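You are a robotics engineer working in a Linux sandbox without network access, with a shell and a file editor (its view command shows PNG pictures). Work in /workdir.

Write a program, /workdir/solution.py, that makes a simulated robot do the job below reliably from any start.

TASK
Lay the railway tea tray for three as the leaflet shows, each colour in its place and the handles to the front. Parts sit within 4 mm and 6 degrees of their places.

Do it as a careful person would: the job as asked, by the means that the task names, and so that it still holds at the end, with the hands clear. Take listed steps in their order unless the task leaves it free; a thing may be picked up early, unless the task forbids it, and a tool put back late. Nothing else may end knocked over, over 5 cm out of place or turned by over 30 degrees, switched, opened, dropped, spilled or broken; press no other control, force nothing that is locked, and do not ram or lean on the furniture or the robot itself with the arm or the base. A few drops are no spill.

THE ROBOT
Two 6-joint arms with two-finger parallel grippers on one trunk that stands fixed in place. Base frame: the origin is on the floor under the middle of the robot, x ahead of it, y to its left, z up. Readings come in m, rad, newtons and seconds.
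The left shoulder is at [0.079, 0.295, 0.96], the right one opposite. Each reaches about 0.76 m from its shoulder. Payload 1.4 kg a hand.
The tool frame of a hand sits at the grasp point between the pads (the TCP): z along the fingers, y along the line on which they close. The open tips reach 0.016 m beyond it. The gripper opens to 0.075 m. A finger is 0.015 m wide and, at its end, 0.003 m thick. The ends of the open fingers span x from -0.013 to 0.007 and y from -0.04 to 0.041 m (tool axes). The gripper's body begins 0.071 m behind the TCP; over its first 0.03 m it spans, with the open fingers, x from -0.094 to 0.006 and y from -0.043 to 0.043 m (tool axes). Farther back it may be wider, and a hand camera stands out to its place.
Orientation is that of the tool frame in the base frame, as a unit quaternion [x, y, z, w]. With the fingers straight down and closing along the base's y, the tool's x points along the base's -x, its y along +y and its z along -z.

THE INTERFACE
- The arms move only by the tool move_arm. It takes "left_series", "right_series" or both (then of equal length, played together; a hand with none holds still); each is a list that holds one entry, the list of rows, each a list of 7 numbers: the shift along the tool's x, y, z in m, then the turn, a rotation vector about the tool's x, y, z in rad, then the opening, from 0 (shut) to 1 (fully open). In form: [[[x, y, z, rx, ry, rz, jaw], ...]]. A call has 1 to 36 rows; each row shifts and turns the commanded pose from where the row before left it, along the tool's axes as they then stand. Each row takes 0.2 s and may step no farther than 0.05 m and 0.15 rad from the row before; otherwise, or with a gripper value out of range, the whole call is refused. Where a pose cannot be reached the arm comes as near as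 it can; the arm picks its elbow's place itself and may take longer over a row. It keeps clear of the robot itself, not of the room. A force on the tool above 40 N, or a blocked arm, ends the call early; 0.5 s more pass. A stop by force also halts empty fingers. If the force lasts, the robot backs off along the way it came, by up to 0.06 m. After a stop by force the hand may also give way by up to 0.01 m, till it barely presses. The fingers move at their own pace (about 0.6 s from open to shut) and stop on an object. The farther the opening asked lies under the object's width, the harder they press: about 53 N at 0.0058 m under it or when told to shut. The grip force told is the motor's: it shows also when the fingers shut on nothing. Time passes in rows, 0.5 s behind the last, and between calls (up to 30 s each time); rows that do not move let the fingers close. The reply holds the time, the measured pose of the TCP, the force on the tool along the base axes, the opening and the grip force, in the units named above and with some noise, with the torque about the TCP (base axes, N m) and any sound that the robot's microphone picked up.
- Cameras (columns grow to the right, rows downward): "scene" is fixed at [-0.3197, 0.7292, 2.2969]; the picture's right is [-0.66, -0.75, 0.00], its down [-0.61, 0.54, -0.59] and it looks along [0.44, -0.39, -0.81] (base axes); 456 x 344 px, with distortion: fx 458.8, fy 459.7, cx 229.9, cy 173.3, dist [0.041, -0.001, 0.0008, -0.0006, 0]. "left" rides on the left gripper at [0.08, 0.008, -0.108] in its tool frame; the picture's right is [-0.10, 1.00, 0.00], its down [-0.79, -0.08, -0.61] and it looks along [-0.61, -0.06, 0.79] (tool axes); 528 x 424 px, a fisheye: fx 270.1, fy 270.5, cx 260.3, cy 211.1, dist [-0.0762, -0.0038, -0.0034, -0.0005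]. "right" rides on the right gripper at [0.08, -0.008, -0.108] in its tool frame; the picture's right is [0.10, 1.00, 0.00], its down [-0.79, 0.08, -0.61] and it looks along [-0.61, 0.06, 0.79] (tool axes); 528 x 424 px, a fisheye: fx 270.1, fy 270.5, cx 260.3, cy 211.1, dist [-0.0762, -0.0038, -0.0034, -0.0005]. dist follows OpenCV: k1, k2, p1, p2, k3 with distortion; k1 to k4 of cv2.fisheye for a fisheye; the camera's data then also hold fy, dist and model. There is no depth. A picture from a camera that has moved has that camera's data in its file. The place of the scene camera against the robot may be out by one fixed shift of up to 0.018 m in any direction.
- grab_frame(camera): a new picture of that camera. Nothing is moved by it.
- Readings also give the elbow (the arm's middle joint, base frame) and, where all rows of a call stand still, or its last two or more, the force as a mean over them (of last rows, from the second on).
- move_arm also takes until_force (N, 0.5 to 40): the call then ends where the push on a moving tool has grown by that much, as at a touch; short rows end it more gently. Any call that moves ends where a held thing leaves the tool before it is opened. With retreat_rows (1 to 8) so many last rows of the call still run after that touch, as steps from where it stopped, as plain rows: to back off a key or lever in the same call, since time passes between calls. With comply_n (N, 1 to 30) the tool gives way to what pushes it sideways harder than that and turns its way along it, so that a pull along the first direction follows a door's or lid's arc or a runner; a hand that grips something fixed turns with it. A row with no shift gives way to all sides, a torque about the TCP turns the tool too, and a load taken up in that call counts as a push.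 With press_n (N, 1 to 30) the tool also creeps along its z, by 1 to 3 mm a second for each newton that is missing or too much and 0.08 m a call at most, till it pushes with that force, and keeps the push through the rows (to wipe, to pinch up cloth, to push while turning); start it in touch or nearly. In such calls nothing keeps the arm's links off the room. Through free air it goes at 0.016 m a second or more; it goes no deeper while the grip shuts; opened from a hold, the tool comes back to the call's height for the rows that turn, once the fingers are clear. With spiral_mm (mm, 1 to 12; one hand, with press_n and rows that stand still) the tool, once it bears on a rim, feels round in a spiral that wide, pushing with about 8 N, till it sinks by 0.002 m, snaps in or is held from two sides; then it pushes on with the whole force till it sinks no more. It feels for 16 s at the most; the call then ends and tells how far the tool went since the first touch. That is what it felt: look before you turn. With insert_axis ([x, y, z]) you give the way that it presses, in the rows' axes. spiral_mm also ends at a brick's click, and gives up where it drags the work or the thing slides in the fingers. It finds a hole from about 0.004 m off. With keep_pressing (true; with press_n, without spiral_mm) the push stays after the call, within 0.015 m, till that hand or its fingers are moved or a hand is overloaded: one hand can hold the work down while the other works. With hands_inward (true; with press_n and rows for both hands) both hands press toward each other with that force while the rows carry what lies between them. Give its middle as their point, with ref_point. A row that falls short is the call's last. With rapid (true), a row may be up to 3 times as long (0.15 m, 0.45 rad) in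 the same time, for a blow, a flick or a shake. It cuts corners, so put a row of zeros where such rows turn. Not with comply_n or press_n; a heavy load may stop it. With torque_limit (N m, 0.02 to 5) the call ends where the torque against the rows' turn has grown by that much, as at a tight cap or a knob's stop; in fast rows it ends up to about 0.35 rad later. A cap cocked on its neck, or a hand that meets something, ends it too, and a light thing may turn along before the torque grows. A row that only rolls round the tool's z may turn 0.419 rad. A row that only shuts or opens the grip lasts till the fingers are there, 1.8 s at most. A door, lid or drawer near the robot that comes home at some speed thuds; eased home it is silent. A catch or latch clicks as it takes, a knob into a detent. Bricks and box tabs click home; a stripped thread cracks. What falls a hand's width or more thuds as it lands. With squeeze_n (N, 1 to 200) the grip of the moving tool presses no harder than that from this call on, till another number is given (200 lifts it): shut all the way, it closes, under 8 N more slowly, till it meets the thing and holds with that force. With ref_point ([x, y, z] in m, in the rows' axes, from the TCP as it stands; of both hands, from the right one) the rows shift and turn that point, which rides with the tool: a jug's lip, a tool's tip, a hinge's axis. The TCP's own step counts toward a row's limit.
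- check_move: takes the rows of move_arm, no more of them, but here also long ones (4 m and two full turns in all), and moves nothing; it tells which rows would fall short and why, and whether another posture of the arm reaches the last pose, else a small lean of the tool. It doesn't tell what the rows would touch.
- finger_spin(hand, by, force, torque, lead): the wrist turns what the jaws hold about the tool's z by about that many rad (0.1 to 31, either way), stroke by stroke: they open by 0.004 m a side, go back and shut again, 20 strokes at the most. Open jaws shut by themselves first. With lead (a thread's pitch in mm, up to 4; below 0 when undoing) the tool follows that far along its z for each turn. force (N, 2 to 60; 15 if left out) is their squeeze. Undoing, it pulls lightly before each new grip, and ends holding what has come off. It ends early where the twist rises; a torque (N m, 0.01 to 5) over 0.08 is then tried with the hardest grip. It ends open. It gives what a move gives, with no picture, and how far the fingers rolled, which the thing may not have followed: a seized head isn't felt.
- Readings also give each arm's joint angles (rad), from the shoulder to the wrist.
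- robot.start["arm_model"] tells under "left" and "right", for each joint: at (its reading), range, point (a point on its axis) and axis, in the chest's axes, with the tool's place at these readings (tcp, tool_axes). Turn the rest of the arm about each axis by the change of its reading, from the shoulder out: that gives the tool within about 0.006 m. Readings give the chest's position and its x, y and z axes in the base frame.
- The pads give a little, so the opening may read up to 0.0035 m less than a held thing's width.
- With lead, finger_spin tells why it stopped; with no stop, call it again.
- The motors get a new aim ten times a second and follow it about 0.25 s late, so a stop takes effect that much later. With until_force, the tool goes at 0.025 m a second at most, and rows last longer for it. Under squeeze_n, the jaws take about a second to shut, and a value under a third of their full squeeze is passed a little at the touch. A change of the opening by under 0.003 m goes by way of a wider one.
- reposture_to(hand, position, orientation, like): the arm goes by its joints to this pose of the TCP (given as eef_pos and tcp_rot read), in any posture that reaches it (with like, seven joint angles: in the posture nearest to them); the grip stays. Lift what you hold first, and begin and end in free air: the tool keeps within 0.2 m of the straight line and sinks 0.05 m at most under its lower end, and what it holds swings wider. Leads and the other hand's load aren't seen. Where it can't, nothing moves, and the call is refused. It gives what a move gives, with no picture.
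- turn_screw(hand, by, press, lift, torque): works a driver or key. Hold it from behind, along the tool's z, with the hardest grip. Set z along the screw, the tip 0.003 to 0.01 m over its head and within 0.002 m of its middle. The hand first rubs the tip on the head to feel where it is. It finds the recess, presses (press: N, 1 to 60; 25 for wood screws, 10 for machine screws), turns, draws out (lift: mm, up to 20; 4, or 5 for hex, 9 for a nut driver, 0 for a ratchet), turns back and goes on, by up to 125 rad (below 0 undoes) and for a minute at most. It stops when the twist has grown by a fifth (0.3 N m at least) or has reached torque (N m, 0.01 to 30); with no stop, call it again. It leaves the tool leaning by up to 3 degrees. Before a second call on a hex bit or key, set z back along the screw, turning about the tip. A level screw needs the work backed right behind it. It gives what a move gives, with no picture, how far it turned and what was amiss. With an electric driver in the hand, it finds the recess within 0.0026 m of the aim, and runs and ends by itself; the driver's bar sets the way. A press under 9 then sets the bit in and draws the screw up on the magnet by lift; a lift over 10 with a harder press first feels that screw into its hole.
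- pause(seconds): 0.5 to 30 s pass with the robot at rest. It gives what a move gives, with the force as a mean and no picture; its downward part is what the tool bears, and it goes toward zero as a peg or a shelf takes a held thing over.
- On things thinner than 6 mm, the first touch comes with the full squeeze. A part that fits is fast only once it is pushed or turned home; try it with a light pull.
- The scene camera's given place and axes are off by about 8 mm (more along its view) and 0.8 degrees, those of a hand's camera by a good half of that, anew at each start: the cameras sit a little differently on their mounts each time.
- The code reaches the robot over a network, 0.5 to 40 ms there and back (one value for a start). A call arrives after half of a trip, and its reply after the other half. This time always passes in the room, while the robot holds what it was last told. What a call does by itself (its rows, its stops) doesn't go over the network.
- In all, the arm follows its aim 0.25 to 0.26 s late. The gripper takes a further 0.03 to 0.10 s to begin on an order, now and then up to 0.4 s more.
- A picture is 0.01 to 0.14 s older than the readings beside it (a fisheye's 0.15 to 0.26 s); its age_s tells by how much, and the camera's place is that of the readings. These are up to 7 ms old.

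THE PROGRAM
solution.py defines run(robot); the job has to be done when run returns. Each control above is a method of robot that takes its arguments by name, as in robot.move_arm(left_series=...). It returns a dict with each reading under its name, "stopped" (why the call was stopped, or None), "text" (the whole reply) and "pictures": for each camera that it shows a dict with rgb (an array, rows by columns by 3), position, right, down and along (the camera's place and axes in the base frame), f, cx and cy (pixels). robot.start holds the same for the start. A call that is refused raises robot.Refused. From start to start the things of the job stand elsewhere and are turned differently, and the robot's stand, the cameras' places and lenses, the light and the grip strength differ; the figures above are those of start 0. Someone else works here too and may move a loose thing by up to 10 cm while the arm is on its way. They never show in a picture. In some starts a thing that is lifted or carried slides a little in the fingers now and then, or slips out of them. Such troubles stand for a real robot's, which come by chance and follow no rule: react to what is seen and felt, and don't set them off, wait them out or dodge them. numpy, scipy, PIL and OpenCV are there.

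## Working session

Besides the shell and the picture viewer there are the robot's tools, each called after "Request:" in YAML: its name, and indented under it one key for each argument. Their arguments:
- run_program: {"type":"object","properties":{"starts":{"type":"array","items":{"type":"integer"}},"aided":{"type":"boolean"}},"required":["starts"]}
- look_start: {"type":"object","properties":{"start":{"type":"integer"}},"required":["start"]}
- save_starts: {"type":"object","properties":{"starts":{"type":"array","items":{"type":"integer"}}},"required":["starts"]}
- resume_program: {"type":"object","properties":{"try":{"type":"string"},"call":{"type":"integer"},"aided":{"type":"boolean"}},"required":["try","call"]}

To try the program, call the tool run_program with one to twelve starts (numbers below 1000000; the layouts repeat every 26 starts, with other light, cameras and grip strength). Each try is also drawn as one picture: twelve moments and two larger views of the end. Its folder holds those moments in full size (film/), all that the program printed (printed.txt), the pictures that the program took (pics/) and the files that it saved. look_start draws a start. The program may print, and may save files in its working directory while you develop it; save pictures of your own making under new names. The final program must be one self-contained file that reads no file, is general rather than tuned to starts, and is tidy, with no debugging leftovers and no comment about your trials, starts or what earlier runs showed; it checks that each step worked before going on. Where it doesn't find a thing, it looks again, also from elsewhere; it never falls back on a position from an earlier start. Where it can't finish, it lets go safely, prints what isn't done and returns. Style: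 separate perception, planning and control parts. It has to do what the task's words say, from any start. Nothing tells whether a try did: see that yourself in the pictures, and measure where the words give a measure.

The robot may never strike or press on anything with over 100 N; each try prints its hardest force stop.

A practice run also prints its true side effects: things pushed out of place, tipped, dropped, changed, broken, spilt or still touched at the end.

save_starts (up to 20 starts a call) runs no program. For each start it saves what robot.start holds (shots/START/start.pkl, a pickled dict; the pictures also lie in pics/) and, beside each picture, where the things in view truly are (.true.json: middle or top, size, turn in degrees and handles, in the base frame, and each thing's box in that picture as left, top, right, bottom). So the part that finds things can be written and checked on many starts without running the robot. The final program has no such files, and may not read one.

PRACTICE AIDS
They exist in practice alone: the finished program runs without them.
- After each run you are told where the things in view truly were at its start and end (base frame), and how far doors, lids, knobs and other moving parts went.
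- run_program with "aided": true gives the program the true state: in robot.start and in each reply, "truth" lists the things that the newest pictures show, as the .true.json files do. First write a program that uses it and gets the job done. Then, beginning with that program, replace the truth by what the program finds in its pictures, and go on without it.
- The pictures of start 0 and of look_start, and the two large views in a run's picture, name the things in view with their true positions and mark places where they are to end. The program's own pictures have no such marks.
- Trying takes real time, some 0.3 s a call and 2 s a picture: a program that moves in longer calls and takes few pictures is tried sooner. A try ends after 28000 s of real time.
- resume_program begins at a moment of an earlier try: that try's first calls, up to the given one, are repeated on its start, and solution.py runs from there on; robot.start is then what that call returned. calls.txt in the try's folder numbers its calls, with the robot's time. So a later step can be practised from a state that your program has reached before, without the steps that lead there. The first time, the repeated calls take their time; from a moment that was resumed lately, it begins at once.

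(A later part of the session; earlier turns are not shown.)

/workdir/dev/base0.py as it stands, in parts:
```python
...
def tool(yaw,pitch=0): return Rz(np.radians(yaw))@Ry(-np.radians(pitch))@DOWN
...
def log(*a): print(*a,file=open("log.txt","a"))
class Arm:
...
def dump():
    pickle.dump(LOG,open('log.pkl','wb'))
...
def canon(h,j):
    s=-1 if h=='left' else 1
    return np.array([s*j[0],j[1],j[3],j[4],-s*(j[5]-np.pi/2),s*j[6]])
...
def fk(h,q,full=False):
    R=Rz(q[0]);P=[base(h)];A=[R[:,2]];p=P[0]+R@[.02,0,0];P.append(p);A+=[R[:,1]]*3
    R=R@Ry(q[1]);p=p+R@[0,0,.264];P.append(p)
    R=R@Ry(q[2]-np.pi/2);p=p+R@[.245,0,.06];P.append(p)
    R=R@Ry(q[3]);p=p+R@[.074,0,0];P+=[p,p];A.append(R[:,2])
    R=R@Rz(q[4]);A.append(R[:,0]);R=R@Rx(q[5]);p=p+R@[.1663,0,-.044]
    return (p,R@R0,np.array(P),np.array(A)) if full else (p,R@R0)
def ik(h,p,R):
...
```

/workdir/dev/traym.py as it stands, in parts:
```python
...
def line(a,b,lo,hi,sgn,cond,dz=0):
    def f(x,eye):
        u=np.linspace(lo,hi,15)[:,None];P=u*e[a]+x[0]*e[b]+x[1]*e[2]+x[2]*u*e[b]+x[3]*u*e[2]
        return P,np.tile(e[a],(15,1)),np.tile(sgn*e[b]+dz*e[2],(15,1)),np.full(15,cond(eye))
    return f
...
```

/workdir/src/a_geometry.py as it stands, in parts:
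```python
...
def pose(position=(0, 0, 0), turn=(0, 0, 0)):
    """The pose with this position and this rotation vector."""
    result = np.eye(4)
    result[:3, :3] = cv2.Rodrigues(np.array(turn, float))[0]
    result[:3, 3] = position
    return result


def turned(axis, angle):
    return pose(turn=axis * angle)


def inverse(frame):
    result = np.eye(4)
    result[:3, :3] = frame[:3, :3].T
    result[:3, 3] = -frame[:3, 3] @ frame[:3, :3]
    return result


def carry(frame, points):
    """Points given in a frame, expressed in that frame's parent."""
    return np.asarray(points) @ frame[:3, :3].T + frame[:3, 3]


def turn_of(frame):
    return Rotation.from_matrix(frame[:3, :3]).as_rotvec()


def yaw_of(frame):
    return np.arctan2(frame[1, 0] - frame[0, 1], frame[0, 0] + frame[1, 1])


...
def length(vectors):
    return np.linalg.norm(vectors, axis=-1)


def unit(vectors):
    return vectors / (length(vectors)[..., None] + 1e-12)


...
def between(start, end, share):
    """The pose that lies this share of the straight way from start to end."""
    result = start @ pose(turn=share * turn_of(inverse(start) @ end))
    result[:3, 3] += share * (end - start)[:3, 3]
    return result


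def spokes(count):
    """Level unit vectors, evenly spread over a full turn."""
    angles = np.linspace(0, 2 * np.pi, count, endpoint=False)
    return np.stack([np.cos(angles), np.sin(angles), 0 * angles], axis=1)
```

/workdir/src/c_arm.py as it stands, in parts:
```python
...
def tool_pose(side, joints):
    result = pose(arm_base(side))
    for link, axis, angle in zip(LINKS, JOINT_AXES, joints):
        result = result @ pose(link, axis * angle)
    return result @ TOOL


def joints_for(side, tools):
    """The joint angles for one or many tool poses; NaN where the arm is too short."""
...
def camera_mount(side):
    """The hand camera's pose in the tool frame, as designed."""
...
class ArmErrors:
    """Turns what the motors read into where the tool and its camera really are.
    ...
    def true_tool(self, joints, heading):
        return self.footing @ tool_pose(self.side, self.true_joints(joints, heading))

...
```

View /workdir/view/a.png

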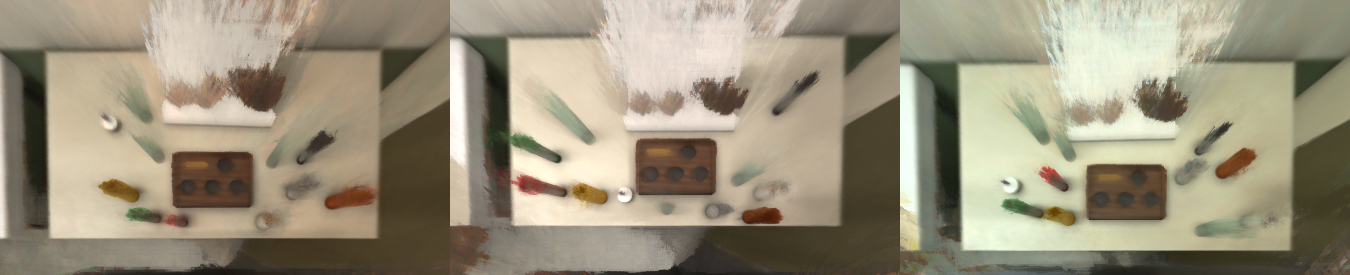

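```bash
cd /workdir/src; cat > b_things.py <<'E'
# ---------------------------------------------------------------------------
# The things of the job. A thing's frame lies in the middle of its foot, z up.
# ---------------------------------------------------------------------------

TABLE_Z = 0.74
TABLE_BOUNDS = np.array([[-0.23, -0.66], [0.51, 0.66]])  # about the tray

TRAY_HALF = np.array([0.098, 0.1453])
TRAY_TOP, TRAY_BOTTOM, DECK = 0.0243, 0.0025, 0.017
LABEL = np.array([[0.042, 0.0197, 0.018], [0.068, 0.11, 0.018]])
WELL_RADIUS = 0.029
WELLS = {"left well": (-0.026, 0.092), "middle well": (-0.026, 0.0),
         "right well": (-0.026, -0.092), "back well": (0.052, -0.046)}


E
cat > d_views.py <<'E'
# ---------------------------------------------------------------------------
# Perception: pictures, and fitting the outline of a known thing to them
# ---------------------------------------------------------------------------

# Corners of a finger in the tool frame, y counted outward from its pad.
FINGER = np.array([(-0.055, 0, -0.052), (-0.004, 0, 0.015), (0.006, 0, 0.0135),
                   (0.0065, 0.0025, 0.012), (0.007, 0.007, -0.016), (0.005, 0.0255, -0.054),
                   (0.007, 0.025, -0.072), (-0.07, 0.025, -0.075), (-0.07, 0, -0.075)])
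BRIGHTER = np.array([0.3, 0.5, 0.2])
REDDER = np.array([1.0, 0, -1.0])


def sample(image, pixels):
    """The image's values at these (column, row) places; zero outside it."""
    places = np.nan_to_num(pixels, nan=-9).reshape(-1, 2).astype(np.float32)
    count = len(places)
    grid = np.pad(places, ((0, 256 - count % 256), (0, 0))).reshape(-1, 256, 2)
    values = cv2.remap(image, grid, None, cv2.INTER_LINEAR)
    return values.reshape(-1, *image.shape[2:])[:count].reshape(pixels.shape[:-1] + image.shape[2:])


class Fisheye:
    def __init__(self, picture):
        self.focal = np.array([picture["f"], picture["fy"]])
        self.centre = np.array([picture["cx"] + 0.5, picture["cy"] + 0.3])
        self.factors = [*picture["dist"][::-1], 1]
        rows, columns = picture["rgb"].shape[:2]
        flat = (np.dstack(np.meshgrid(range(columns), range(rows))) - self.centre) / self.focal
        angles = np.linspace(0, 1.4, 300)
        angle = np.interp(length(flat), self.bent(angles), angles)[..., None]
        self.rays = np.dstack([unit(flat) * np.sin(angle), np.cos(angle)]).astype(np.float32)
        self.lit = angle[..., 0] < 1.085

    def bent(self, angle):
        return angle * np.polyval(self.factors, angle * angle)

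    def pixels(self, points):
        across = np.hypot(points[..., 0], points[..., 1]) + 1e-12
        scale = self.bent(np.minimum(np.arctan2(across, points[..., 2]), 1.4)) / across
        return points[..., :2] * scale[..., None] * self.focal + self.centre


class View:
    """A hand camera's picture, with its colours given in parts of the table's colour."""

    def __init__(self, rgb, lens, errors, joints, heading, opening):
        self.lens, self.joints, self.heading, self.opening = lens, joints, heading, opening
        self.side = errors.side
        self.place(errors)
        smooth = cv2.GaussianBlur(rgb.astype(np.float32), (0, 0), 0.6)
        self.colour = smooth / self.table_colour(smooth)

    def place(self, errors):
        """Works out where the camera was, and which pixels the hand leaves clear."""
        self.tool = errors.true_tool(self.joints, self.heading)
        self.camera = self.tool @ errors.mount
        self.eye = self.camera[:3, 3]
        hand = np.zeros(self.lens.lit.shape, np.uint8)
        body = np.array(list(itertools.product((-0.07, 0.007), (-0.052, 0.052), (-0.066, -0.16))))
        for corners in (self.finger(1), self.finger(-1), body):
            ridges = np.linspace(corners[:, None], corners[None], 5).reshape(-1, 3)
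            pixels = self.pixels(carry(self.tool, ridges)).round().astype(np.int32)
            cv2.fillConvexPoly(hand, cv2.convexHull(pixels), 1)
        clear = (self.lens.lit & (hand == 0)).astype(np.float32)
        self.clear = cv2.erode(clear, np.ones((5, 5)), borderValue=0)

    def finger(self, sign):
        return (FINGER + Y * self.opening / 2) * [1, sign, 1]

    def pixels(self, points):
        return self.lens.pixels(carry(inverse(self.camera), points))

    def table_colour(self, rgb):
        rays = self.lens.rays[::4, ::4] @ self.camera[:3, :3].T
        hits = self.eye + rays * (TABLE_Z - self.eye[2]) / np.minimum(rays[..., 2:], -1e-6)
        on_table = (np.abs(hits[..., :2] - [0.62, -0.05]) < [0.3, 0.6]).all(axis=-1)
        clear = self.clear[::4, ::4] > 0
        colours = rgb[::4, ::4][clear & on_table if (clear & on_table).sum() > 100 else clear]
        light = colours[:, 1] > 0.6 * np.percentile(colours[:, 1], 90)
        return np.maximum(np.median(colours[light], axis=0), 1) if light.any() else np.ones(3, "f4")


@dataclass
class Outline:
    """Points on a thing's edges, in the thing's frame."""
    points: np.ndarray
    along: np.ndarray  # the direction of the edge
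    across: np.ndarray  # a direction that crosses it
    change: np.ndarray  # the mix of colours that rises that way; zeros if any change will do

    @staticmethod
    def of(pieces):
        pieces = [np.broadcast_arrays(*piece) for piece in pieces]
        return Outline(*(np.concatenate(column) for column in zip(*pieces)))


@dataclass
class Fit:
    frame: np.ndarray
    information: np.ndarray  # what the edges tell of a shift and turn in the thing's frame
    matched: int  # outline points that lie on an edge
    shown: int  # outline points in view

    @property
    def share(self):
        return self.matched / max(self.shown, 1)


def straight_edge(start, end, across, change, spacing):
    count = max(2, int(length(end - start) / spacing))
    return np.linspace(start, end, count + 2)[1:-1], unit(end - start), across, change


def edge_strengths(view, pixels, normals, change, reach):
    """Steps along each normal, in pixels, and how strong an edge lies at each."""
    steps = np.arange(-reach - 1.5, reach + 1.6, 0.5)
    places = pixels[:, None] + normals[:, None] * steps[:, None]
    colour, clear = sample(view.colour, places), sample(view.clear, places) > 0.99
    rise = colour[:, 4:] - colour[:, :-4]
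    brighter = rise.mean(axis=2, keepdims=True)
    any_change = np.hypot(brighter[..., 0], 1.5 * length(rise - brighter))
    strength = np.where(change.any(axis=1)[:, None], np.einsum("nsc,nc->ns", rise, change), any_change)
    return steps[2:-2], strength * clear[:, 4:] * clear[:, :-4]


def nearest_edges(view, pixels, normals, change, reach):
    """How far along each normal the likeliest edge lies, and a weight for it."""
    steps, strength = edge_strengths(view, pixels, normals, change, reach)
    before, peak, after = strength[:, :-2], strength[:, 1:-1], strength[:, 2:]
    is_edge = (peak >= before) & (peak > after) & (peak > 0.018) & (before * after != 0)
    weight = is_edge * peak / (np.abs(peak) + 0.1)
    best = np.arange(len(pixels)), (weight / (1 + (steps[1:-1] / reach) ** 2)).argmax(axis=1)
    curve = np.minimum(before[best] - 2 * peak[best] + after[best], -1e-6)
    return steps[1:-1][best[1]] + np.clip((before[best] - after[best]) / curve, -1, 1) / 4, weight[best]


def outline_in(view, frame, outline):
    """An outline's pixels and normals, and how a small move of the thing shifts them."""
    points = carry(frame, outline.points)
    pixels = view.pixels(points)
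    slopes = np.stack([view.pixels(points + 1e-5 * axis) - pixels for axis in frame[:3, :3].T], 2) / 1e-5
    normals = unit(np.einsum("nij,nj->ni", slopes, outline.along)[:, ::-1] * [1, -1])
    normals *= np.where(np.einsum("ni,nij,nj->n", normals, slopes, outline.across) < 0, -1, 1)[:, None]
    by_shift = np.einsum("ni,nij->nj", normals, slopes)
    return pixels, normals, np.hstack([by_shift, np.cross(outline.points, by_shift)])


def fit_outline(views, outline_from, frame, freedom, reaches):
    """Moves a thing till its outline lies on the edges in the pictures.

    outline_from(view, frame) gives the outline. The columns of freedom are the
    moves (shift and turn) that are to be expected. Edges are sought within each
    of the reaches, in pixels, in turn.
    """
    moved = np.zeros(freedom.shape[1])
    for reach in reaches:
        found = []
        for view in views:
            outline = outline_from(view, frame)
            pixels, normals, slopes = outline_in(view, frame, outline)
            gaps, weights = nearest_edges(view, pixels, normals, outline.change, reach)
            shown = sample(view.clear, pixels) > 0.99
            found.append((slopes[shown], gaps[shown], weights[shown]))
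        slopes, gaps, weights = (np.concatenate(column) for column in zip(*found))
        effect, misses = slopes @ freedom, gaps
        for width in np.geomspace(reach, max(0.6, reach / 5), 8):
            trust = weights / (1 + (misses / width) ** 2) ** 2 / width ** 2
            step = np.linalg.solve(effect.T * trust @ effect + np.eye(len(moved)),
                                   effect.T @ (trust * gaps) - moved)
            misses = gaps - effect @ step
        moved += step
        frame = frame @ pose(*np.split(freedom @ step, 2))
    matched = np.count_nonzero((weights > 0) & (np.abs(misses) < 1))
    return Fit(frame, slopes.T * trust @ slopes, matched, len(gaps))


E
cat > e_calib.py <<'E'
# ---------------------------------------------------------------------------
# Perception: the tray and the fingers, and calibrating the arms on them
# ---------------------------------------------------------------------------

def tray_outline(view, frame):
    eye = carry(inverse(frame), view.eye)
    pieces = []
    for axis, sign in itertools.product((0, 1), (1, -1)):
        out, along = sign * np.eye(3)[axis], np.eye(3)[1 - axis]
        beyond = eye @ out - TRAY_HALF[axis]
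        if abs(beyond) > 0.01:
            middle = out * TRAY_HALF[axis] + Z * (TRAY_BOTTOM if beyond > 0 else TRAY_TOP)
            half = along * TRAY_HALF[1 - axis]
            pieces.append(straight_edge(middle - half, middle + half, out, BRIGHTER, 0.008))
        extent = (LABEL[1] - LABEL[0]) / 2
        middle, half = LABEL.mean(axis=0) + out * extent, along * extent
        pieces.append(straight_edge(middle - half, middle + half, -out, BRIGHTER, 0.006))
    outward = spokes(32)
    for well in WELLS.values():
        rim = [*well, DECK] + outward * WELL_RADIUS
        facing = (unit(eye - rim) * outward).sum(axis=1)
        for arc, change in ((facing > 0.12, REDDER), (facing < -0.12, X)):
            pieces.append((rim[arc], np.cross(Z, outward[arc]), outward[arc], change))
    return Outline.of(pieces)


def finger_outline(view, _frame):
    pieces = []
    for sign in (1, -1):
        corners = view.finger(sign)
        for first, across, spacing in ((0, -sign * Y, 0.004), (2, Z, 0.001),
                                       (3, sign * Y, 0.002), (4, sign * Y, 0.004)):
            pieces.append(straight_edge(corners[first], corners[first + 1], across, BRIGHTER, spacing))
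    return Outline.of(pieces)


def search_tray(views):
    """The tray's rough pose: a wood-coloured oblong with table all round it, or None."""
    cell = 0.005
    x, y = np.meshgrid(np.arange(0.1, 0.95, cell), np.arange(-0.65, 0.65, cell), indexing="ij")
    wood = np.zeros(x.shape, np.float32)
    for view in views:
        pixels = view.pixels(np.dstack([x, y, 0 * x + TABLE_Z + DECK]))
        red, green, _ = np.moveaxis(sample(view.colour, pixels), -1, 0)
        wood += np.where((green < 0.55) & (red > 1.1 * green), 1, -1) * sample(view.clear, pixels)
    offsets = np.dstack([*np.meshgrid(*[np.arange(-42, 43) * cell] * 2, indexing="ij"), np.zeros((85, 85))])
    best, frame = 0.25, None
    for yaw in np.arange(-40, 41, 5) * DEG:
        outside = (np.abs(carry(turned(Z, -yaw), offsets)[..., :2]) - TRAY_HALF).max(axis=-1)
        pattern = (outside < 0) * 1.0 - ((outside > 0.008) & (outside < 0.035))
        score = cv2.filter2D(np.clip(wood, -1, 1), -1, pattern / np.abs(pattern).sum())
        at = np.unravel_index(score.argmax(), score.shape)
        if score[at] > best:
            best, frame = score[at], pose((x[at], y[at], TABLE_Z), Z * yaw)
    return frame


class Calibration:
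    """The errors of both arms and the pose of the tray, from all sightings so far."""
    TRAY_NOISE = np.array([0.0005] * 3 + [0.0015] * 3)
    FINGER_NOISE = np.array([0.0004] * 3 + [0.006] * 3)

    def __init__(self):
        self.errors = {side: ArmErrors(side) for side in SIDES}
        self.tray = None
        self.tray_sightings = []
        self.finger_sightings = {}

    @staticmethod
    def whitener(fit, noise):
        covariance = np.linalg.inv(fit.information + np.eye(6)) + np.diag(noise ** 2)
        return np.linalg.inv(np.linalg.cholesky(covariance))

    def sight_fingers(self, views):
        """Finds a hand's open fingers in several of its pictures."""
        first = views[0]
        for view in views:
            view.camera, view.clear = first.camera, view.lens.lit.astype(np.float32)
        fit = fit_outline(views, finger_outline, first.tool, np.diag([0.008] * 3 + [0.012] * 3),
                          (30, 20, 12, 6, 3, 2, 2))
        if fit.share > 0.25:
            self.finger_sightings[first.side] = (inverse(first.camera) @ fit.frame,
                                                 self.whitener(fit, self.FINGER_NOISE))
            self.solve()
        for view in views:
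            view.place(self.errors[view.side])
        return fit.share > 0.25

    def sight_tray(self, view, rough=False):
        reaches = (30, 20, 12, 6, 3, 2, 2) if rough else (6, 3, 2, 2)
        fit = fit_outline([view], tray_outline, self.tray, np.diag([0.02] * 3 + [0.06] * 3), reaches)
        good = fit.matched > 80 and fit.share > 0.5
        if good:
            self.tray_sightings.append((view.side, view.joints, view.heading, inverse(view.camera) @ fit.frame,
                                        self.whitener(fit, self.TRAY_NOISE)))
        return good

    def unpack(self, values):
        errors = {side: ArmErrors(side, part) for side, part in zip(SIDES, np.split(values[3:], 2))}
        return errors, pose((*values[:2], TABLE_Z), Z * values[2])

    def misfits(self, values):
        errors, tray = self.unpack(values)
        gaps = [(errors[side].mount @ seen, whitener) for side, (seen, whitener) in self.finger_sightings.items()]
        for side, joints, heading, seen, whitener in self.tray_sightings:
            camera = errors[side].true_tool(joints, heading) @ errors[side].mount
            gaps.append((inverse(tray) @ camera @ seen, whitener))
        return np.array([whitener @ np.r_[gap[:3, 3], turn_of(gap)] for gap, whitener in gaps])

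    def solve(self):
        tray = np.eye(4) if self.tray is None else self.tray
        values = np.concatenate([tray[:2, 3], [yaw_of(tray)], *(self.errors[side].values for side in SIDES)])
        usual = np.r_[values[:3], ArmErrors.USUAL, ArmErrors.USUAL]
        spread = np.r_[0.1, 0.1, 0.3, ArmErrors.SPREAD, ArmErrors.SPREAD]
        for width in (1000, 20, 6):
            misfits = self.misfits(values)
            trust = np.repeat(1 / (1 + (length(misfits) / width) ** 2), 6)
            effect = np.array([(self.misfits(values + step) - misfits).ravel() for step in np.diag(spread) * 1e-4]) / 1e-4
            values = values - spread * np.linalg.solve(effect * trust @ effect.T + np.eye(len(values)),
                                                       effect @ (trust * misfits.ravel()) + (values - usual) / spread)
        self.errors, tray = self.unpack(values)
        if self.tray is not None:
            self.tray = tray


E
cd ../dev; cat > lib.py <<'E'
import glob,pickle,sys,time
for f in sorted(glob.glob('/workdir/src/[a-z]_*.py')): exec(compile(open(f).read(),f,'exec'))
np.set_printoptions(precision=2,suppress=True,linewidth=190)
_lens={}
def mkview(r,h,errors,prev=None):
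    p=r['pictures'][h];m=r['move']
    if not _lens: _lens[0]=Fisheye(p)
    C=pose(p['position']);C[:3,:3]=np.array([p['right'],p['down'],p['along']]).T
    M=C@inverse(camera_mount(h));M[:3,3]=m[h+'_eef_pos'];q=joints_for(h,M)
    hd=np.zeros(6) if prev is None else np.nan_to_num(np.tanh((q-joints_for(h,between(tool_pose(h,q),tool_pose(h,prev.joints),.15)))/.004))
    v=View(p['rgb'],_lens[0],errors,q,hd,m[h+'_opening']);v.rgb=p['rgb'];v.truth=r.get('truth');return v
def loadviews(path,cal):
    L=pickle.load(open(path+'/log.pkl','rb'));V={h:[] for h in SIDES}
    for r in L:
        for h in SIDES:
            if h in r['pictures']: V[h].append(mkview(r,h,cal.errors[h],V[h][-1] if V[h] else None))
    return V
def draw(view,outs,sc=2,crop=None):
    im=cv2.resize(np.clip(255*(view.colour/1.5).clip(0)**.8,0,255).astype('u1')[...,::-1],None,fx=sc,fy=sc,interpolation=cv2.INTER_CUBIC)
    for k,(frame,o) in enumerate(outs):
        for u in view.pixels(carry(frame,o.points if hasattr(o,'points') else o)):
            cv2.circle(im,tuple(int(a) for a in np.round(((u+.5)*sc-.5)*8)),5,[(0,255,0),(255,0,255),(0,255,255)][k%3],-1,cv2.LINE_AA,3)
    if crop is not None:
        c,w=crop;c=(view.pixels(c)+.5)*sc;im=cv2.getRectSubPix(im,(w,w),(float(c[0]),float(c[1])))
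    return np.ascontiguousarray(im[::-1,::-1])
def sheet(ims,cols,name='a'):
    ims=list(ims)
    while len(ims)%cols: ims.append(ims[0]*0)
    cv2.imwrite(f'/workdir/view/{name}.png',np.vstack([np.hstack(ims[i:i+cols]) for i in range(0,len(ims),cols)]))
E
cat > t1.py <<'E'
exec(open('lib.py').read())
ims=[];keep={}
for s in(1,7,15):
    cal=Calibration();V=loadviews(f'../runs/005_start{s}',cal);t=time.time()
    for h in SIDES: print(cal.sight_fingers(V[h][:8]),cal.errors[h].values[:6]*1e3)
    cal.tray=search_tray([V['left'][1],V['right'][1]]);print(cal.tray[:3,3],yaw_of(cal.tray))
    fs=cal.finger_sightings;cal.finger_sightings={}
    print(sum(cal.sight_tray(v,True) for h in SIDES for v in V[h][1:]),time.time()-t);cal.solve();print(time.time()-t)
    print(cal.tray[:3,3]*1e3,yaw_of(cal.tray)/DEG)
    for h in SIDES:
        E=cal.errors[h];G=[inverse(cal.tray)@E.true_tool(q,hd)@E.mount@seen for sd,q,hd,seen,w in cal.tray_sightings if sd==h]
        g=E.mount@fs[h][0]
        print(h,E.values*1e3,'\n   std',np.std([np.r_[g[:3,3],turn_of(g)] for g in G],0)*1e3,'finger gap',np.r_[g[:3,3],turn_of(g)]*1e3)
        v=V[h][2];v.place(E);im=draw(v,[(cal.tray,tray_outline(v,cal.tray)),(v.camera@fs[h][0],finger_outline(v,0))],1);im[v.clear[::-1,::-1]==0]//=2;ims.append(im)
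    keep[s]=({h:cal.errors[h].values for h in SIDES},cal.tray)
pickle.dump(keep,open('cal005.pkl','wb'))
sheet(ims,3)
E
python3 t1.py
```

```text
True [-2.12 -3.67 -0.75 -0.01 -4.52 -5.21]
True [  2.45  -3.79 -12.12  -3.56   1.44   3.75]
[0.49 0.06 0.74] 0.0
70 1.8759870529174805
3.1106903553009033
[466.32  53.23 740.  ] 0.08498644598367466
left [ -0.59  -3.31  -1.38   1.69 -15.22  -5.63  -1.1   12.37 -12.62  33.82  18.95 -20.14   0.58   2.69  -5.52   1.02  -7.34   4.6 ] 
   std [0.42 0.42 0.33 1.96 2.3  1.17] finger gap [ 0.38  0.26 -1.47  2.61 -9.81  2.12]
right [  3.52  -3.32 -12.06  -4.05  -5.56   9.75   1.3   19.42 -13.81  22.16  12.84  22.82  -0.4   -2.62  -5.39  -0.46 -13.25   3.84] 
   std [0.47 0.68 0.85 4.25 3.19 2.04] finger gap [ 0.15  0.05 -0.46  0.74 -8.11  5.33]
True [-2.33  0.01  4.93  6.86  2.93 -0.46]
True [ 2.22 -0.51 -5.18 -7.6   5.2   2.89]
[0.53 0.02 0.74] 0.0
70 1.7587430477142334
2.9646100997924805
[521.11  -5.67 740.  ] -0.41776533248202363
left [ -0.72  -0.22   3.36   5.77  -6.05  -4.91   0.68  25.51 -13.13 -41.89 -31.6  -13.9   -9.8    2.93  -2.56   1.72 -17.66   2.48] 
   std [0.33 0.45 0.29 1.57 2.29 1.28] finger gap [ 0.67  0.22 -2.29 -3.07 -9.61 -4.71]
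right [  3.03  -1.55  -4.28  -6.04  -0.63  -7.31  -4.62  18.92 -10.15  56.15  -9.26 -22.19   9.84  -2.67  -4.83   2.08 -11.79   4.62] 
   std [0.57 0.53 0.41 1.76 2.91 1.55] finger gap [  0.22  -0.37   0.46   3.55  -7.42 -10.78]
True [-3.96  3.57  1.01 -0.39 -1.45  1.55]
True [-3.34  7.43 -6.09 -3.47 -3.67 -1.86]
[ 0.42 -0.01  0.74] 0.0
70 1.7294220924377441
2.976522922515869
[424.7    6.08 740.  ] 0.44539947623767184
left [ -2.54   4.22   1.54  -1.5  -10.33   6.63  -0.64  19.16   3.3   13.75  41.2   24.44   6.49   0.32  -1.43  -2.21 -16.38   4.95] 
   std [0.49 0.46 0.24 2.18 2.19 1.55] finger gap [ 0.55  0.35 -0.14 -1.58 -8.9   4.06]
right [ -2.34   6.89  -6.44  -6.76 -12.39  -3.61   3.17  15.81 -10.27 -45.9   13.91  -0.75  -6.54  -0.53  -3.25   1.39 -12.53   1.33] 
   std [0.46 0.85 1.2  5.22 6.47 1.59] finger gap [ 0.03 -0.07 -1.   -3.34 -8.65 -1.97]
```

View /workdir/view/a.png

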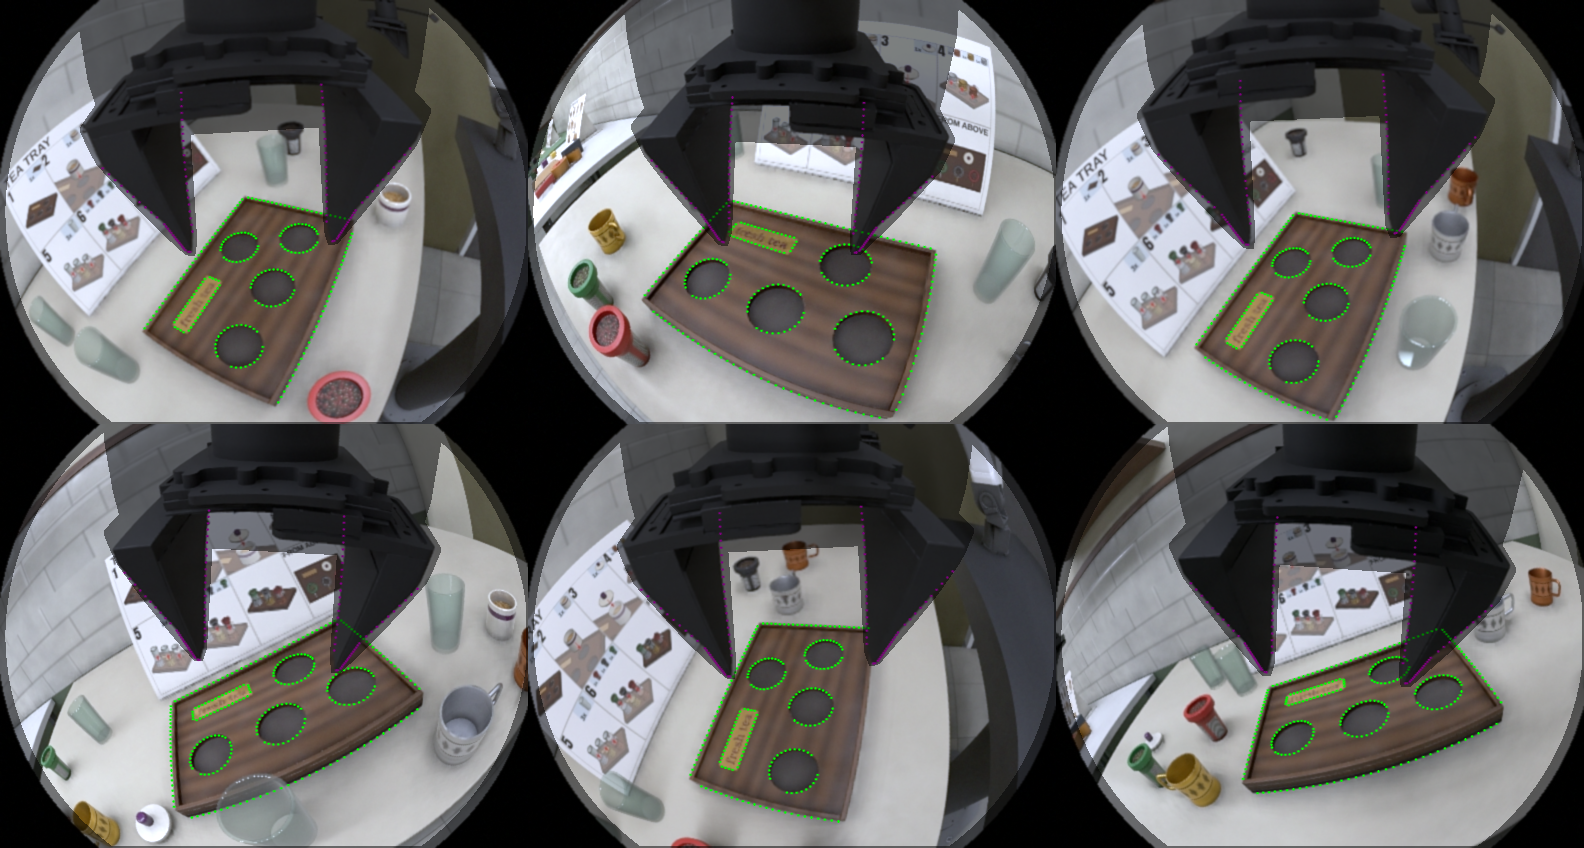

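```bash
cd /workdir/dev; cat > t2.py <<'E'
exec(open('lib.py').read())
keep=pickle.load(open('cal005.pkl','rb'));VV=[]
for s in(1,7,15):
    cal=Calibration();cal.errors={h:ArmErrors(h,keep[s][0][h]) for h in SIDES}
    V=loadviews(f'../runs/006_start{s}',cal)
    for h in SIDES:
        vs=V[h][:10]
        for v in vs: v.clear=v.lens.lit.astype('f4');v.camera=cal.errors[h].mount;v.tool=np.eye(4)
        VV.append(vs)
F=np.array([FINGER,FINGER]);F0=F.copy()
View.finger=lambda self,sign:(F[int(sign==SIDES[self.side])]+Y*self.opening/2)*[1,sign,1]
T=[np.eye(4) for _ in VV]
for reach in(5,4,3,2,2,2):
    JJ=[];G=[];W=[]
    for k,vs in enumerate(VV):
        for v in vs:
            if v.opening<.028: continue
            o=finger_outline(v,0);px,n,sl=outline_in(v,T[k],o);g,w=nearest_edges(v,px,n,o.change,reach)
            J=np.zeros((len(g),36+36));J[:,36+6*k:42+6*k]=sl
            for i in range(36):
                idx=np.unravel_index(i,(2,6,3));F[idx]+=1e-8;o2=finger_outline(v,0);F[idx]-=1e-8;J[:,i]=((o2.points-o.points)*sl[:,:3]).sum(1)/1e-8
            JJ.append(J);G.append(g);W.append(w*(w>.5))
    J=np.vstack(JJ);g=np.concatenate(G);w=np.concatenate(W);x=np.zeros(72)
    sp=np.r_[np.tile([.004,.002,.004],12),np.tile([.0003,.0003,.0008,.002,.002,.006],6)]/5
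    cur=np.r_[(F-F0)[:,:6].ravel(),np.concatenate([np.r_[t[:3,3],turn_of(t)] for t in T])]
    for it in range(6):
        ww=w/(1+((g-J@x)/(reach/3))**2)**2;x=np.linalg.solve(J.T*ww@J+np.diag(sp**-2),J.T@(ww*g)-cur/sp**2)
    F[:,:6]+=x[:36].reshape(2,6,3);T=[t@pose(*np.split(x[36+6*k:42+6*k],2)) for k,t in enumerate(T)]
    print(np.median(abs(g-J@x)[w>0]))
print(F[:,:6]*1e3)
for t in T: print(np.r_[t[:3,3],turn_of(t)]*1e3)
E
python3 t2.py
cd ..; cat dev/base0.py - > solution.py <<'E'
def run(robot):
    rng=np.random.default_rng(2);D=[]
    for h,s in(('left',1),('right',-1)):
        A=Arm(robot,h)
        def go(p,R=None,**k):
            r=A.go(p,R,**k);D.append((h,A.p,A.R,{a:b for a,b in r.items() if a not in('truth','pictures')}))
        for p,R in(([.44,.1*s,.93],tool(-30*s,5)),([.55,.05*s,.93],tool(-25*s,35))):
            go(p,R);go(p,hold=1);go(p,hold=6)
            for ax in range(3):
                for d in [1]*6+[-1]*12+[1]*6: go(A.p+np.eye(3)[ax]*d*.002,hold=1)
            q=ik(h,A.p,A.R)
            for d in [1]*10+[-1]*16+[1]*10:
                q=q+d*.003;go(*fk(h,q),hold=1)
        go([.3,.45*s,.98],tool(0))
    pickle.dump(D,open('log.pkl','wb'))
E
```

```text
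0.1852428034198424
0.18330141875474734
0.1824142358249756
0.1943795211986763
0.1993465715929874
0.19756084759075748
[[[-55.08   0.96 -51.89]
  [ -4.76   0.    15.57]
  [  5.32   0.04  13.03]
  [  6.31   2.61  12.32]
  [  6.83   7.23 -15.4 ]
  [  5.23  25.43 -54.14]]

 [[-54.52   0.96 -52.3 ]
  [ -4.11   0.    15.08]
  [  5.74  -0.    13.28]
  [  6.32   2.67  12.55]
  [  6.9    7.34 -15.12]
  [  5.38  25.37 -54.26]]]
[-0.03  0.03 -0.19  0.06 -0.02 -0.66]
[-0.    0.07  0.08 -0.07 -0.    0.81]
[-0.06  0.06 -0.28  0.04  0.04 -0.5 ]
[ 0.12  0.01  0.29  0.17 -0.08 -1.53]
[ 0.09  0.04  0.4  -0.04 -0.07 -0.1 ]
[-0.13  0.05 -0.23 -0.06  0.1   0.3 ]
```

Request:
run_program:
  starts: [7,15]
  aided: true

```text
start 7: the program ran to its end; ended at 421 s after 446 calls; force stops 0; side effects: none; picture: runs/007_start7/film.png
truly, at the start (base frame, m): silver glass holder middle [0.354, -0.161, 0.768], turned -9.0 degrees; tea glass middle [0.366, 0.034, 0.786], turned 64.0 degrees; green tea infuser middle [0.567, 0.472, 0.773], turned -45.0 degrees; brass glass holder middle [0.399, 0.301, 0.768], turned -97.0 degrees; tea glass middle [0.642, 0.339, 0.786], turned -33.0 degrees; black tea infuser middle [0.752, -0.397, 0.773], turned -166.0 degrees; copper glass holder middle [0.332, -0.279, 0.768], turned -169.0 degrees; tea glass middle [0.478, -0.241, 0.786], turned 61.0 degrees; red tea infuser middle [0.433, 0.451, 0.773], turned 145.0 degrees; sugar pot middle [0.426, -0.336, 0.766], turned -56.0 degrees; sugar pot lid middle [0.42, 0.195, 0.756], turned -6.0 degrees; well tray middle [0.52, 0.0, 0.753], turned -90.0 degrees
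truly, at the end (base frame, m): silver glass holder middle [0.354, -0.161, 0.768], turned -9.0 degrees; tea glass middle [0.366, 0.034, 0.786], turned 64.0 degrees; green tea infuser middle [0.567, 0.472, 0.773], turned -45.0 degrees; brass glass holder middle [0.399, 0.301, 0.768], turned -97.0 degrees; tea glass middle [0.642, 0.339, 0.786], turned -33.0 degrees; black tea infuser middle [0.752, -0.397, 0.773], turned -166.0 degrees; copper glass holder middle [0.332, -0.279, 0.768], turned -169.0 degrees; tea glass middle [0.478, -0.241, 0.786], turned 61.0 degrees; red tea infuser middle [0.433, 0.451, 0.773], turned 145.0 degrees; sugar pot middle [0.426, -0.336, 0.766], turned -56.0 degrees; sugar pot lid middle [0.42, 0.195, 0.756], turned -6.0 degrees

start 15: the program ran to its end; ended at 434 s after 446 calls; force stops 0; side effects: none; picture: runs/007_start15/film.png
truly, at the start (base frame, m): silver glass holder middle [0.486, -0.236, 0.768], turned -2.0 degrees; tea glass middle [0.64, 0.322, 0.786], turned 107.0 degrees; green tea infuser middle [0.348, 0.345, 0.773], turned -97.0 degrees; brass glass holder middle [0.323, 0.241, 0.768], turned -163.0 degrees; tea glass middle [0.574, 0.218, 0.786], turned -88.0 degrees; black tea infuser middle [0.595, -0.29, 0.773], turned 160.0 degrees; copper glass holder middle [0.497, -0.384, 0.768], turned -83.0 degrees; tea glass middle [0.278, -0.296, 0.786], turned -59.0 degrees; red tea infuser middle [0.453, 0.244, 0.773], turned 58.0 degrees; sugar pot middle [0.316, -0.481, 0.766], turned -143.0 degrees; sugar pot lid middle [0.452, 0.438, 0.756], turned 101.0 degrees; well tray middle [0.42, 0.0, 0.753], turned -90.0 degrees
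truly, at the end (base frame, m): silver glass holder middle [0.486, -0.236, 0.768], turned -2.0 degrees; tea glass middle [0.64, 0.322, 0.786], turned 107.0 degrees; green tea infuser middle [0.348, 0.345, 0.773], turned -97.0 degrees; brass glass holder middle [0.323, 0.241, 0.768], turned -163.0 degrees; tea glass middle [0.574, 0.218, 0.786], turned -88.0 degrees; black tea infuser middle [0.595, -0.29, 0.773], turned 160.0 degrees; copper glass holder middle [0.497, -0.384, 0.768], turned -83.0 degrees; tea glass middle [0.278, -0.296, 0.786], turned -59.0 degrees; red tea infuser middle [0.453, 0.244, 0.773], turned 58.0 degrees; sugar pot middle [0.316, -0.481, 0.766], turned -143.0 degrees; sugar pot lid middle [0.452, 0.438, 0.756], turned 101.0 degrees
```

```bash
cd /workdir/dev; python3 - <<'E'
s=open('../src/d_views.py').read()
a=s.index('FINGER = ');b=s.index('BRIGHTER = ')
s=s[:a]+'''FINGER = np.array([(-54.8, 1, -52.1), (-4.4, 0, 15.3), (5.5, 0, 13.2), (6.3, 2.6, 12.4), (6.9, 7.3, -15.3),
                   (5.3, 25.4, -54.2), (7, 25, -72), (-70, 25, -75), (-70, 0, -75)]) / 1000
'''+s[b:]
s=s.replace('''        body = np.array(list(itertools.product((-0.07, 0.007), (-0.052, 0.052), (-0.066, -0.16))))
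        for corners in (self.finger(1), self.finger(-1), body):''','''        body = [np.array(list(itertools.product((-0.06, 0.007), (y - 0.013, y + 0.013), (-0.068, -0.16))))
                for y in (-0.039, -0.013, 0.013, 0.039)]
        for corners in (self.finger(1), self.finger(-1), *body):''')
open('../src/d_views.py','w').write(s)
s=open('../src/e_calib.py').read().replace("[0.0004] * 3 + [0.006] * 3","[0.0003] * 3 + [0.003] * 3");open('../src/e_calib.py','w').write(s)
E
cat > t3.py <<'E'
exec(open('lib.py').read())
ims=[]
for s in(7,15):
    D=pickle.load(open(f'../runs/007_start{s}/log.pkl','rb'))
    for seg in ((0,3) if s==7 else (1,2)):
        C=[];M=[]
        for h,p,R,r in D[seg*111:seg*111+111]:
            T=pose(p);T[:3,:3]=R;C.append(joints_for(h,T));M.append(joints_for(h,pose(r[h+'_eef_pos'],Rotation.from_quat(r[h+'_tcp_rot']).as_rotvec())))
        C=np.array(C);M=np.array(M)
        for j in range(6):
            im=np.full((230,250,3),255,'u1');cv2.rectangle(im,(0,0),(249,229),(0,0,0))
            for k in range(-5,6): cv2.line(im,(0,115+k*20),(250,115+k*20),(225,225,225))
            for A,c in((C,(255,0,0)),(M,(0,0,255))): cv2.polylines(im,[np.c_[np.arange(111)*2.2+2,115-(A[:,j]-C[0,j])*2000].astype('i4')],False,c)
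            ims.append(im)
        print(s,seg,'lag+',(C-M)[[84,110]].ravel()*1e3,'lag-',(C-M)[100]*1e3)
sheet(ims,6)
E
python3 t3.py
```

```text
7 0 lag+ [ 6.87 15.23  2.65  9.54  7.51  4.25  2.78 10.64 -0.5   1.78  7.13  6.15] lag- [ -5.98 -12.14 -15.58   1.8   -3.54 -10.32]
7 3 lag+ [ 1.88  8.23  9.59  3.81  7.44  5.86  3.47  8.29 -6.36  5.83  6.41  6.85] lag- [ -6.35 -20.86  -5.1   -2.82  -3.79  -4.47]
15 1 lag+ [  1.85  13.55   1.36   8.18  11.1    4.74   3.47   8.48 -10.11  12.02   7.23   0.9 ] lag- [ -4.3  -21.13  -2.34  -8.48  -4.37  -5.23]
15 2 lag+ [ 1.92  9.78  4.25  0.22  6.52  4.06  1.48  9.66 -1.45  4.75  6.76  6.12] lag- [ -4.86 -24.47   3.81  -8.01  -7.48  -7.54]
```

View /workdir/view/a.png

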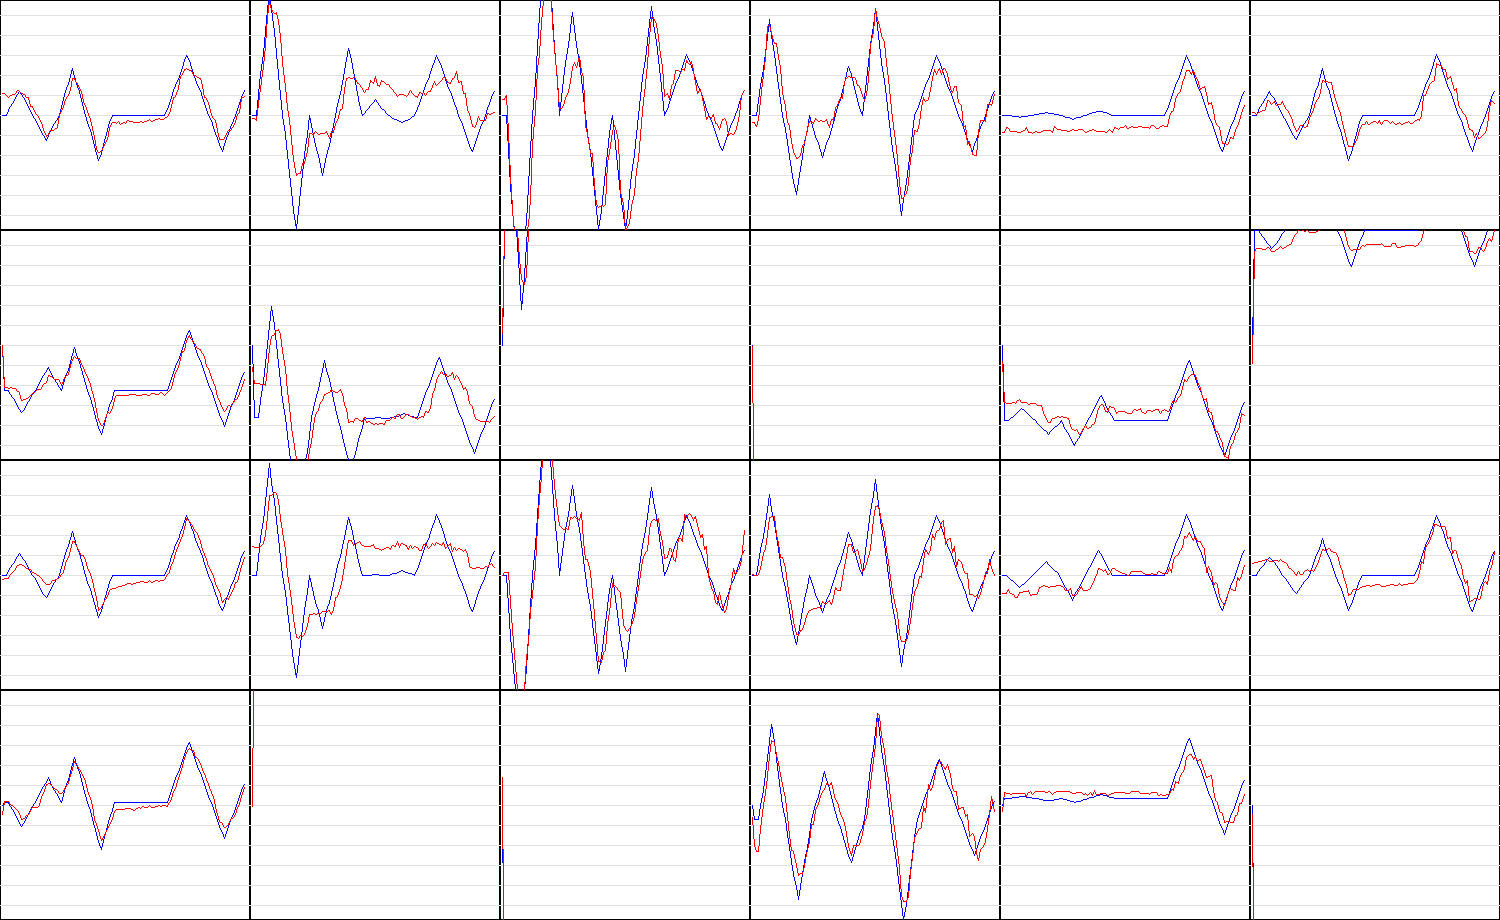

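```bash
cd /workdir/dev; cat > t3.py <<'E'
exec(open('lib.py').read())
import base0
np.set_printoptions(precision=1)
for s in(7,15):
    D=pickle.load(open(f'../runs/007_start{s}/log.pkl','rb'))
    for a in (0,111,223,334):
        C=[];M=[];P=[];F=[];M2=[]
        for h,p,R,r in D[a:a+111]:
            T=pose(p);T[:3,:3]=R;C.append(joints_for(h,T));M.append(base0.canon(h,r[h+'_joint angles'])-[0,0,np.pi/2,0,0,0])
            Tm=pose(r[h+'_eef_pos'],Rotation.from_quat(r[h+'_tcp_rot']).as_rotvec());d=inverse(Tm)@tool_pose(h,M[-1]);P.append(np.r_[d[:3,3],turn_of(d)]);F.append(r[h+'_wrist_force']);M2.append(Tm[:3,3]-p)
        C=np.array(C);M=np.array(M);dM=np.vstack([np.zeros((2,6)),M[2:]-M[:-2]]);dC=np.vstack([np.zeros(6),np.diff(C,axis=0)])
        up=np.where((dM>.003)&(dC>.001),C-M,np.nan)*1e3;dn=np.where((dM<-.003)&(dC<-.001),C-M,np.nan)*1e3
        print(s,a,'+',np.nanmean(up,0),np.nanstd(up,0),'-',np.nanmean(dn,0),np.nanstd(dn,0),'\n     fk-tcp',np.mean(P,0)*1e3,np.std(P,0)*1e3)
        if a==111 and s==7: print(np.c_[np.array(M2)*1e3,F,(C-M)*1e3][[0,1,2,*range(50,75)]])
E
python3 t3.py
```

```text
7 0 + [ 3.3  7.  12.5  2.5  8.1  5.1] [1.9 4.6 9.3 3.5 1.  2. ] - [ -4.  -20.1  -2.5  -9.5  -4.7  -7.3] [1.2 7.  5.6 6.1 2.1 2. ] 
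     fk-tcp [ 0.   0.  -0.1  0.2  0.  -0.2] [0.2 0.3 0.3 1.  1.4 1.1]
7 111 + [ 3.5 10.3  7.5  8.4  7.7  4.9] [1.9 2.6 5.1 4.1 1.9 1.4] - [ -3.9 -18.8  -8.5  -6.9  -4.   -5.9] [1.5 3.2 3.4 3.9 2.2 2. ] 
     fk-tcp [0.1 0.1 0.1 0.  0.4 0.1] [0.4 0.3 0.3 1.  1.3 1. ]
[[ -0.9  -2.6  -3.6   1.5  -0.3   0.4   3.9 -19.4  25.3 -20.8   6.6  -6.6]
 [ -0.9  -2.6  -3.5   1.3  -1.2   0.    3.9 -19.4  25.3 -18.8   6.6  -6.6]
 [ -0.9  -2.6  -3.5   1.4  -0.7  -0.1   3.9 -19.4  25.3 -18.8   6.6  -6.6]
 [ -1.   -2.1  -4.3   5.9  -3.9   0.3   3.9 -14.4  12.3  -7.8   0.6   4.4]
 [ -0.8  -1.5  -6.8   1.7  -0.7   0.5   1.9 -14.6   4.6  -2.    0.6   4.4]
 [ -0.7  -1.4  -8.7   1.    0.   -0.2   1.9 -14.6  -3.2   5.9   0.6   4.4]
 [ -1.1  -1.1 -10.8  -0.6   0.4  -0.9   1.9 -16.6  -9.1   9.8   0.6   4.4]
 [ -0.4  -0.6 -10.8  -1.3  -0.3  -1.4  -0.1 -16.5  -8.2  10.8   0.6   2.4]
 [  0.2  -0.7  -9.4   0.7  -0.3  -0.6  -0.1 -16.3  -6.5  10.9   1.6   2.4]
 [ -0.8  -0.5 -11.7  -0.4  -0.2  -1.7  -0.1 -16.1 -12.9  12.    0.6   2.4]
 [ -0.9  -0.7  -9.7   0.8  -0.4  -0.7   1.9 -16.3  -4.5   4.9   0.6   2.4]
 [ -1.1  -1.2  -7.4   3.2  -2.2   0.1   1.9 -14.5   1.8  -3.2   0.6   2.4]
 [ -0.9  -0.8  -5.7   2.5  -1.4   0.6   1.9 -14.6   9.9 -11.2   0.6   2.4]
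 [ -1.1  -0.7  -5.8   2.5  -1.   -0.2   1.9 -14.6   7.8 -10.1   0.6   2.4]
 [ -1.5  -0.7  -6.2   3.3  -1.   -0.1   1.9 -14.6   4.6  -9.    0.6   2.4]
 [ -1.2  -0.4  -5.7   2.8  -1.6   0.9  -0.1 -13.4   7.3  -7.8   0.6   2.4]
 [ -0.6  -0.9  -3.5   1.9  -0.8   0.6   1.9 -14.2  14.9 -14.6   0.6   2.4]
 [ -0.2  -0.9  -3.2   1.8  -0.7   0.   -0.1 -12.9  13.3 -11.3   0.6   2.4]
 [ -0.4  -0.6  -3.    2.   -0.8   2.    1.9 -12.5  12.6 -12.    0.6   2.4]
 [ -0.1  -1.   -2.6   0.5  -0.2   0.5   1.9 -12.1  12.8  -9.6   0.6   2.4]
 [ -0.3  -1.4  -2.1   2.7  -1.2   0.4   1.9 -11.6  12.9 -10.2   0.6   2.4]
 [ -0.8  -0.8  -3.1   3.6  -2.3   1.6  -0.1  -9.    7.9  -6.8   0.6   2.4]
 [ -0.9  -1.2  -5.1   1.1  -0.2  -0.8   1.9 -11.6   0.9  -1.2   0.6   2.4]
 [ -0.6  -0.8  -6.9   0.   -1.2  -0.8   1.9 -12.1  -5.2   6.4   0.6   2.4]
 [ -1.   -0.8  -9.2  -0.5  -0.3  -1.2   1.9 -12.5 -12.4  12.    0.6   2.4]
 [ -0.8  -0.4  -9.   -1.3   0.7  -1.2  -0.1 -12.9 -10.7  11.7   0.6   2.4]
 [ -0.5  -0.5  -9.1  -2.5   0.2  -2.3  -0.1 -13.2  -9.1  10.4   0.6   2.4]
 [ -0.4  -0.8  -8.7  -1.3   0.3  -0.4  -0.1 -13.4  -6.7   9.2   0.6   2.4]]
7 223 + [2.2 8.6 6.8 5.8 4.5 6.1] [2.1 2.5 9.7 4.1 1.5 1.9] - [ -4.9 -23.3  -7.   -8.2  -3.3  -9.1] [2.1 5.5 6.  5.1 1.5 2.4] 
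     fk-tcp [-0.   0.  -0.  -0.1  0.  -0.1] [0.2 0.3 0.3 1.  1.2 1.1]
7 334 + [ 2.7 10.5  5.6  8.2  4.2  7.5] [1.7 2.6 6.8 3.2 2.6 1.9] - [ -5.4 -21.7  -8.3  -6.2  -3.   -5.9] [2.1 3.  4.5 3.5 2.6 1.8] 
     fk-tcp [ 0.   0.   0.1 -0.1  0.   0.1] [0.3 0.4 0.3 1.1 1.2 1. ]
15 0 + [ 2.6 10.8  8.4  1.4  7.2  4.8] [1.6 3.8 6.5 3.5 2.3 1.9] - [ -5.4 -22.4  -3.7  -8.9  -3.8  -8.2] [1.7 2.6 4.6 4.3 1.6 2.1] 
     fk-tcp [-0.   0.1  0.  -0.1  0.1 -0.3] [0.2 0.2 0.3 0.9 1.3 1.2]
15 111 + [ 4.3 15.2  5.3  8.9  6.4  3.6] [1.9 1.7 5.3 4.5 3.4 1.7] - [ -4.9 -20.4 -11.4  -5.9  -2.7  -6.5] [1.8 1.2 7.  2.9 2.1 2.6] 
     fk-tcp [-0.   0.1 -0.  -0.3 -0.   0. ] [0.3 0.4 0.3 0.9 1.3 1.1]
15 223 + [ 2.3 13.1  5.6  4.5  6.9  7.3] [1.4 4.6 5.9 3.3 1.4 1.6] - [ -4.6 -15.2  -9.6  -7.4  -5.6  -5.4] [1.4 7.1 6.2 2.3 1.6 1.6] 
     fk-tcp [-0.  -0.1 -0.   0.8 -0.3 -0.2] [0.2 0.3 0.3 0.8 1.3 1.2]
15 334 + [ 2.  10.4  6.6  4.3  5.3  6.3] [ 1.8  3.9 10.4  6.5  2.4  1.1] - [ -5.3 -19.7  -8.6  -7.1  -6.3  -5.3] [1.6 4.4 7.4 6.2 2.2 2.2] 
     fk-tcp [-0.  -0.1 -0.   0.2 -0.2  0.1] [0.4 0.3 0.3 1.  1.3 0.9]
```

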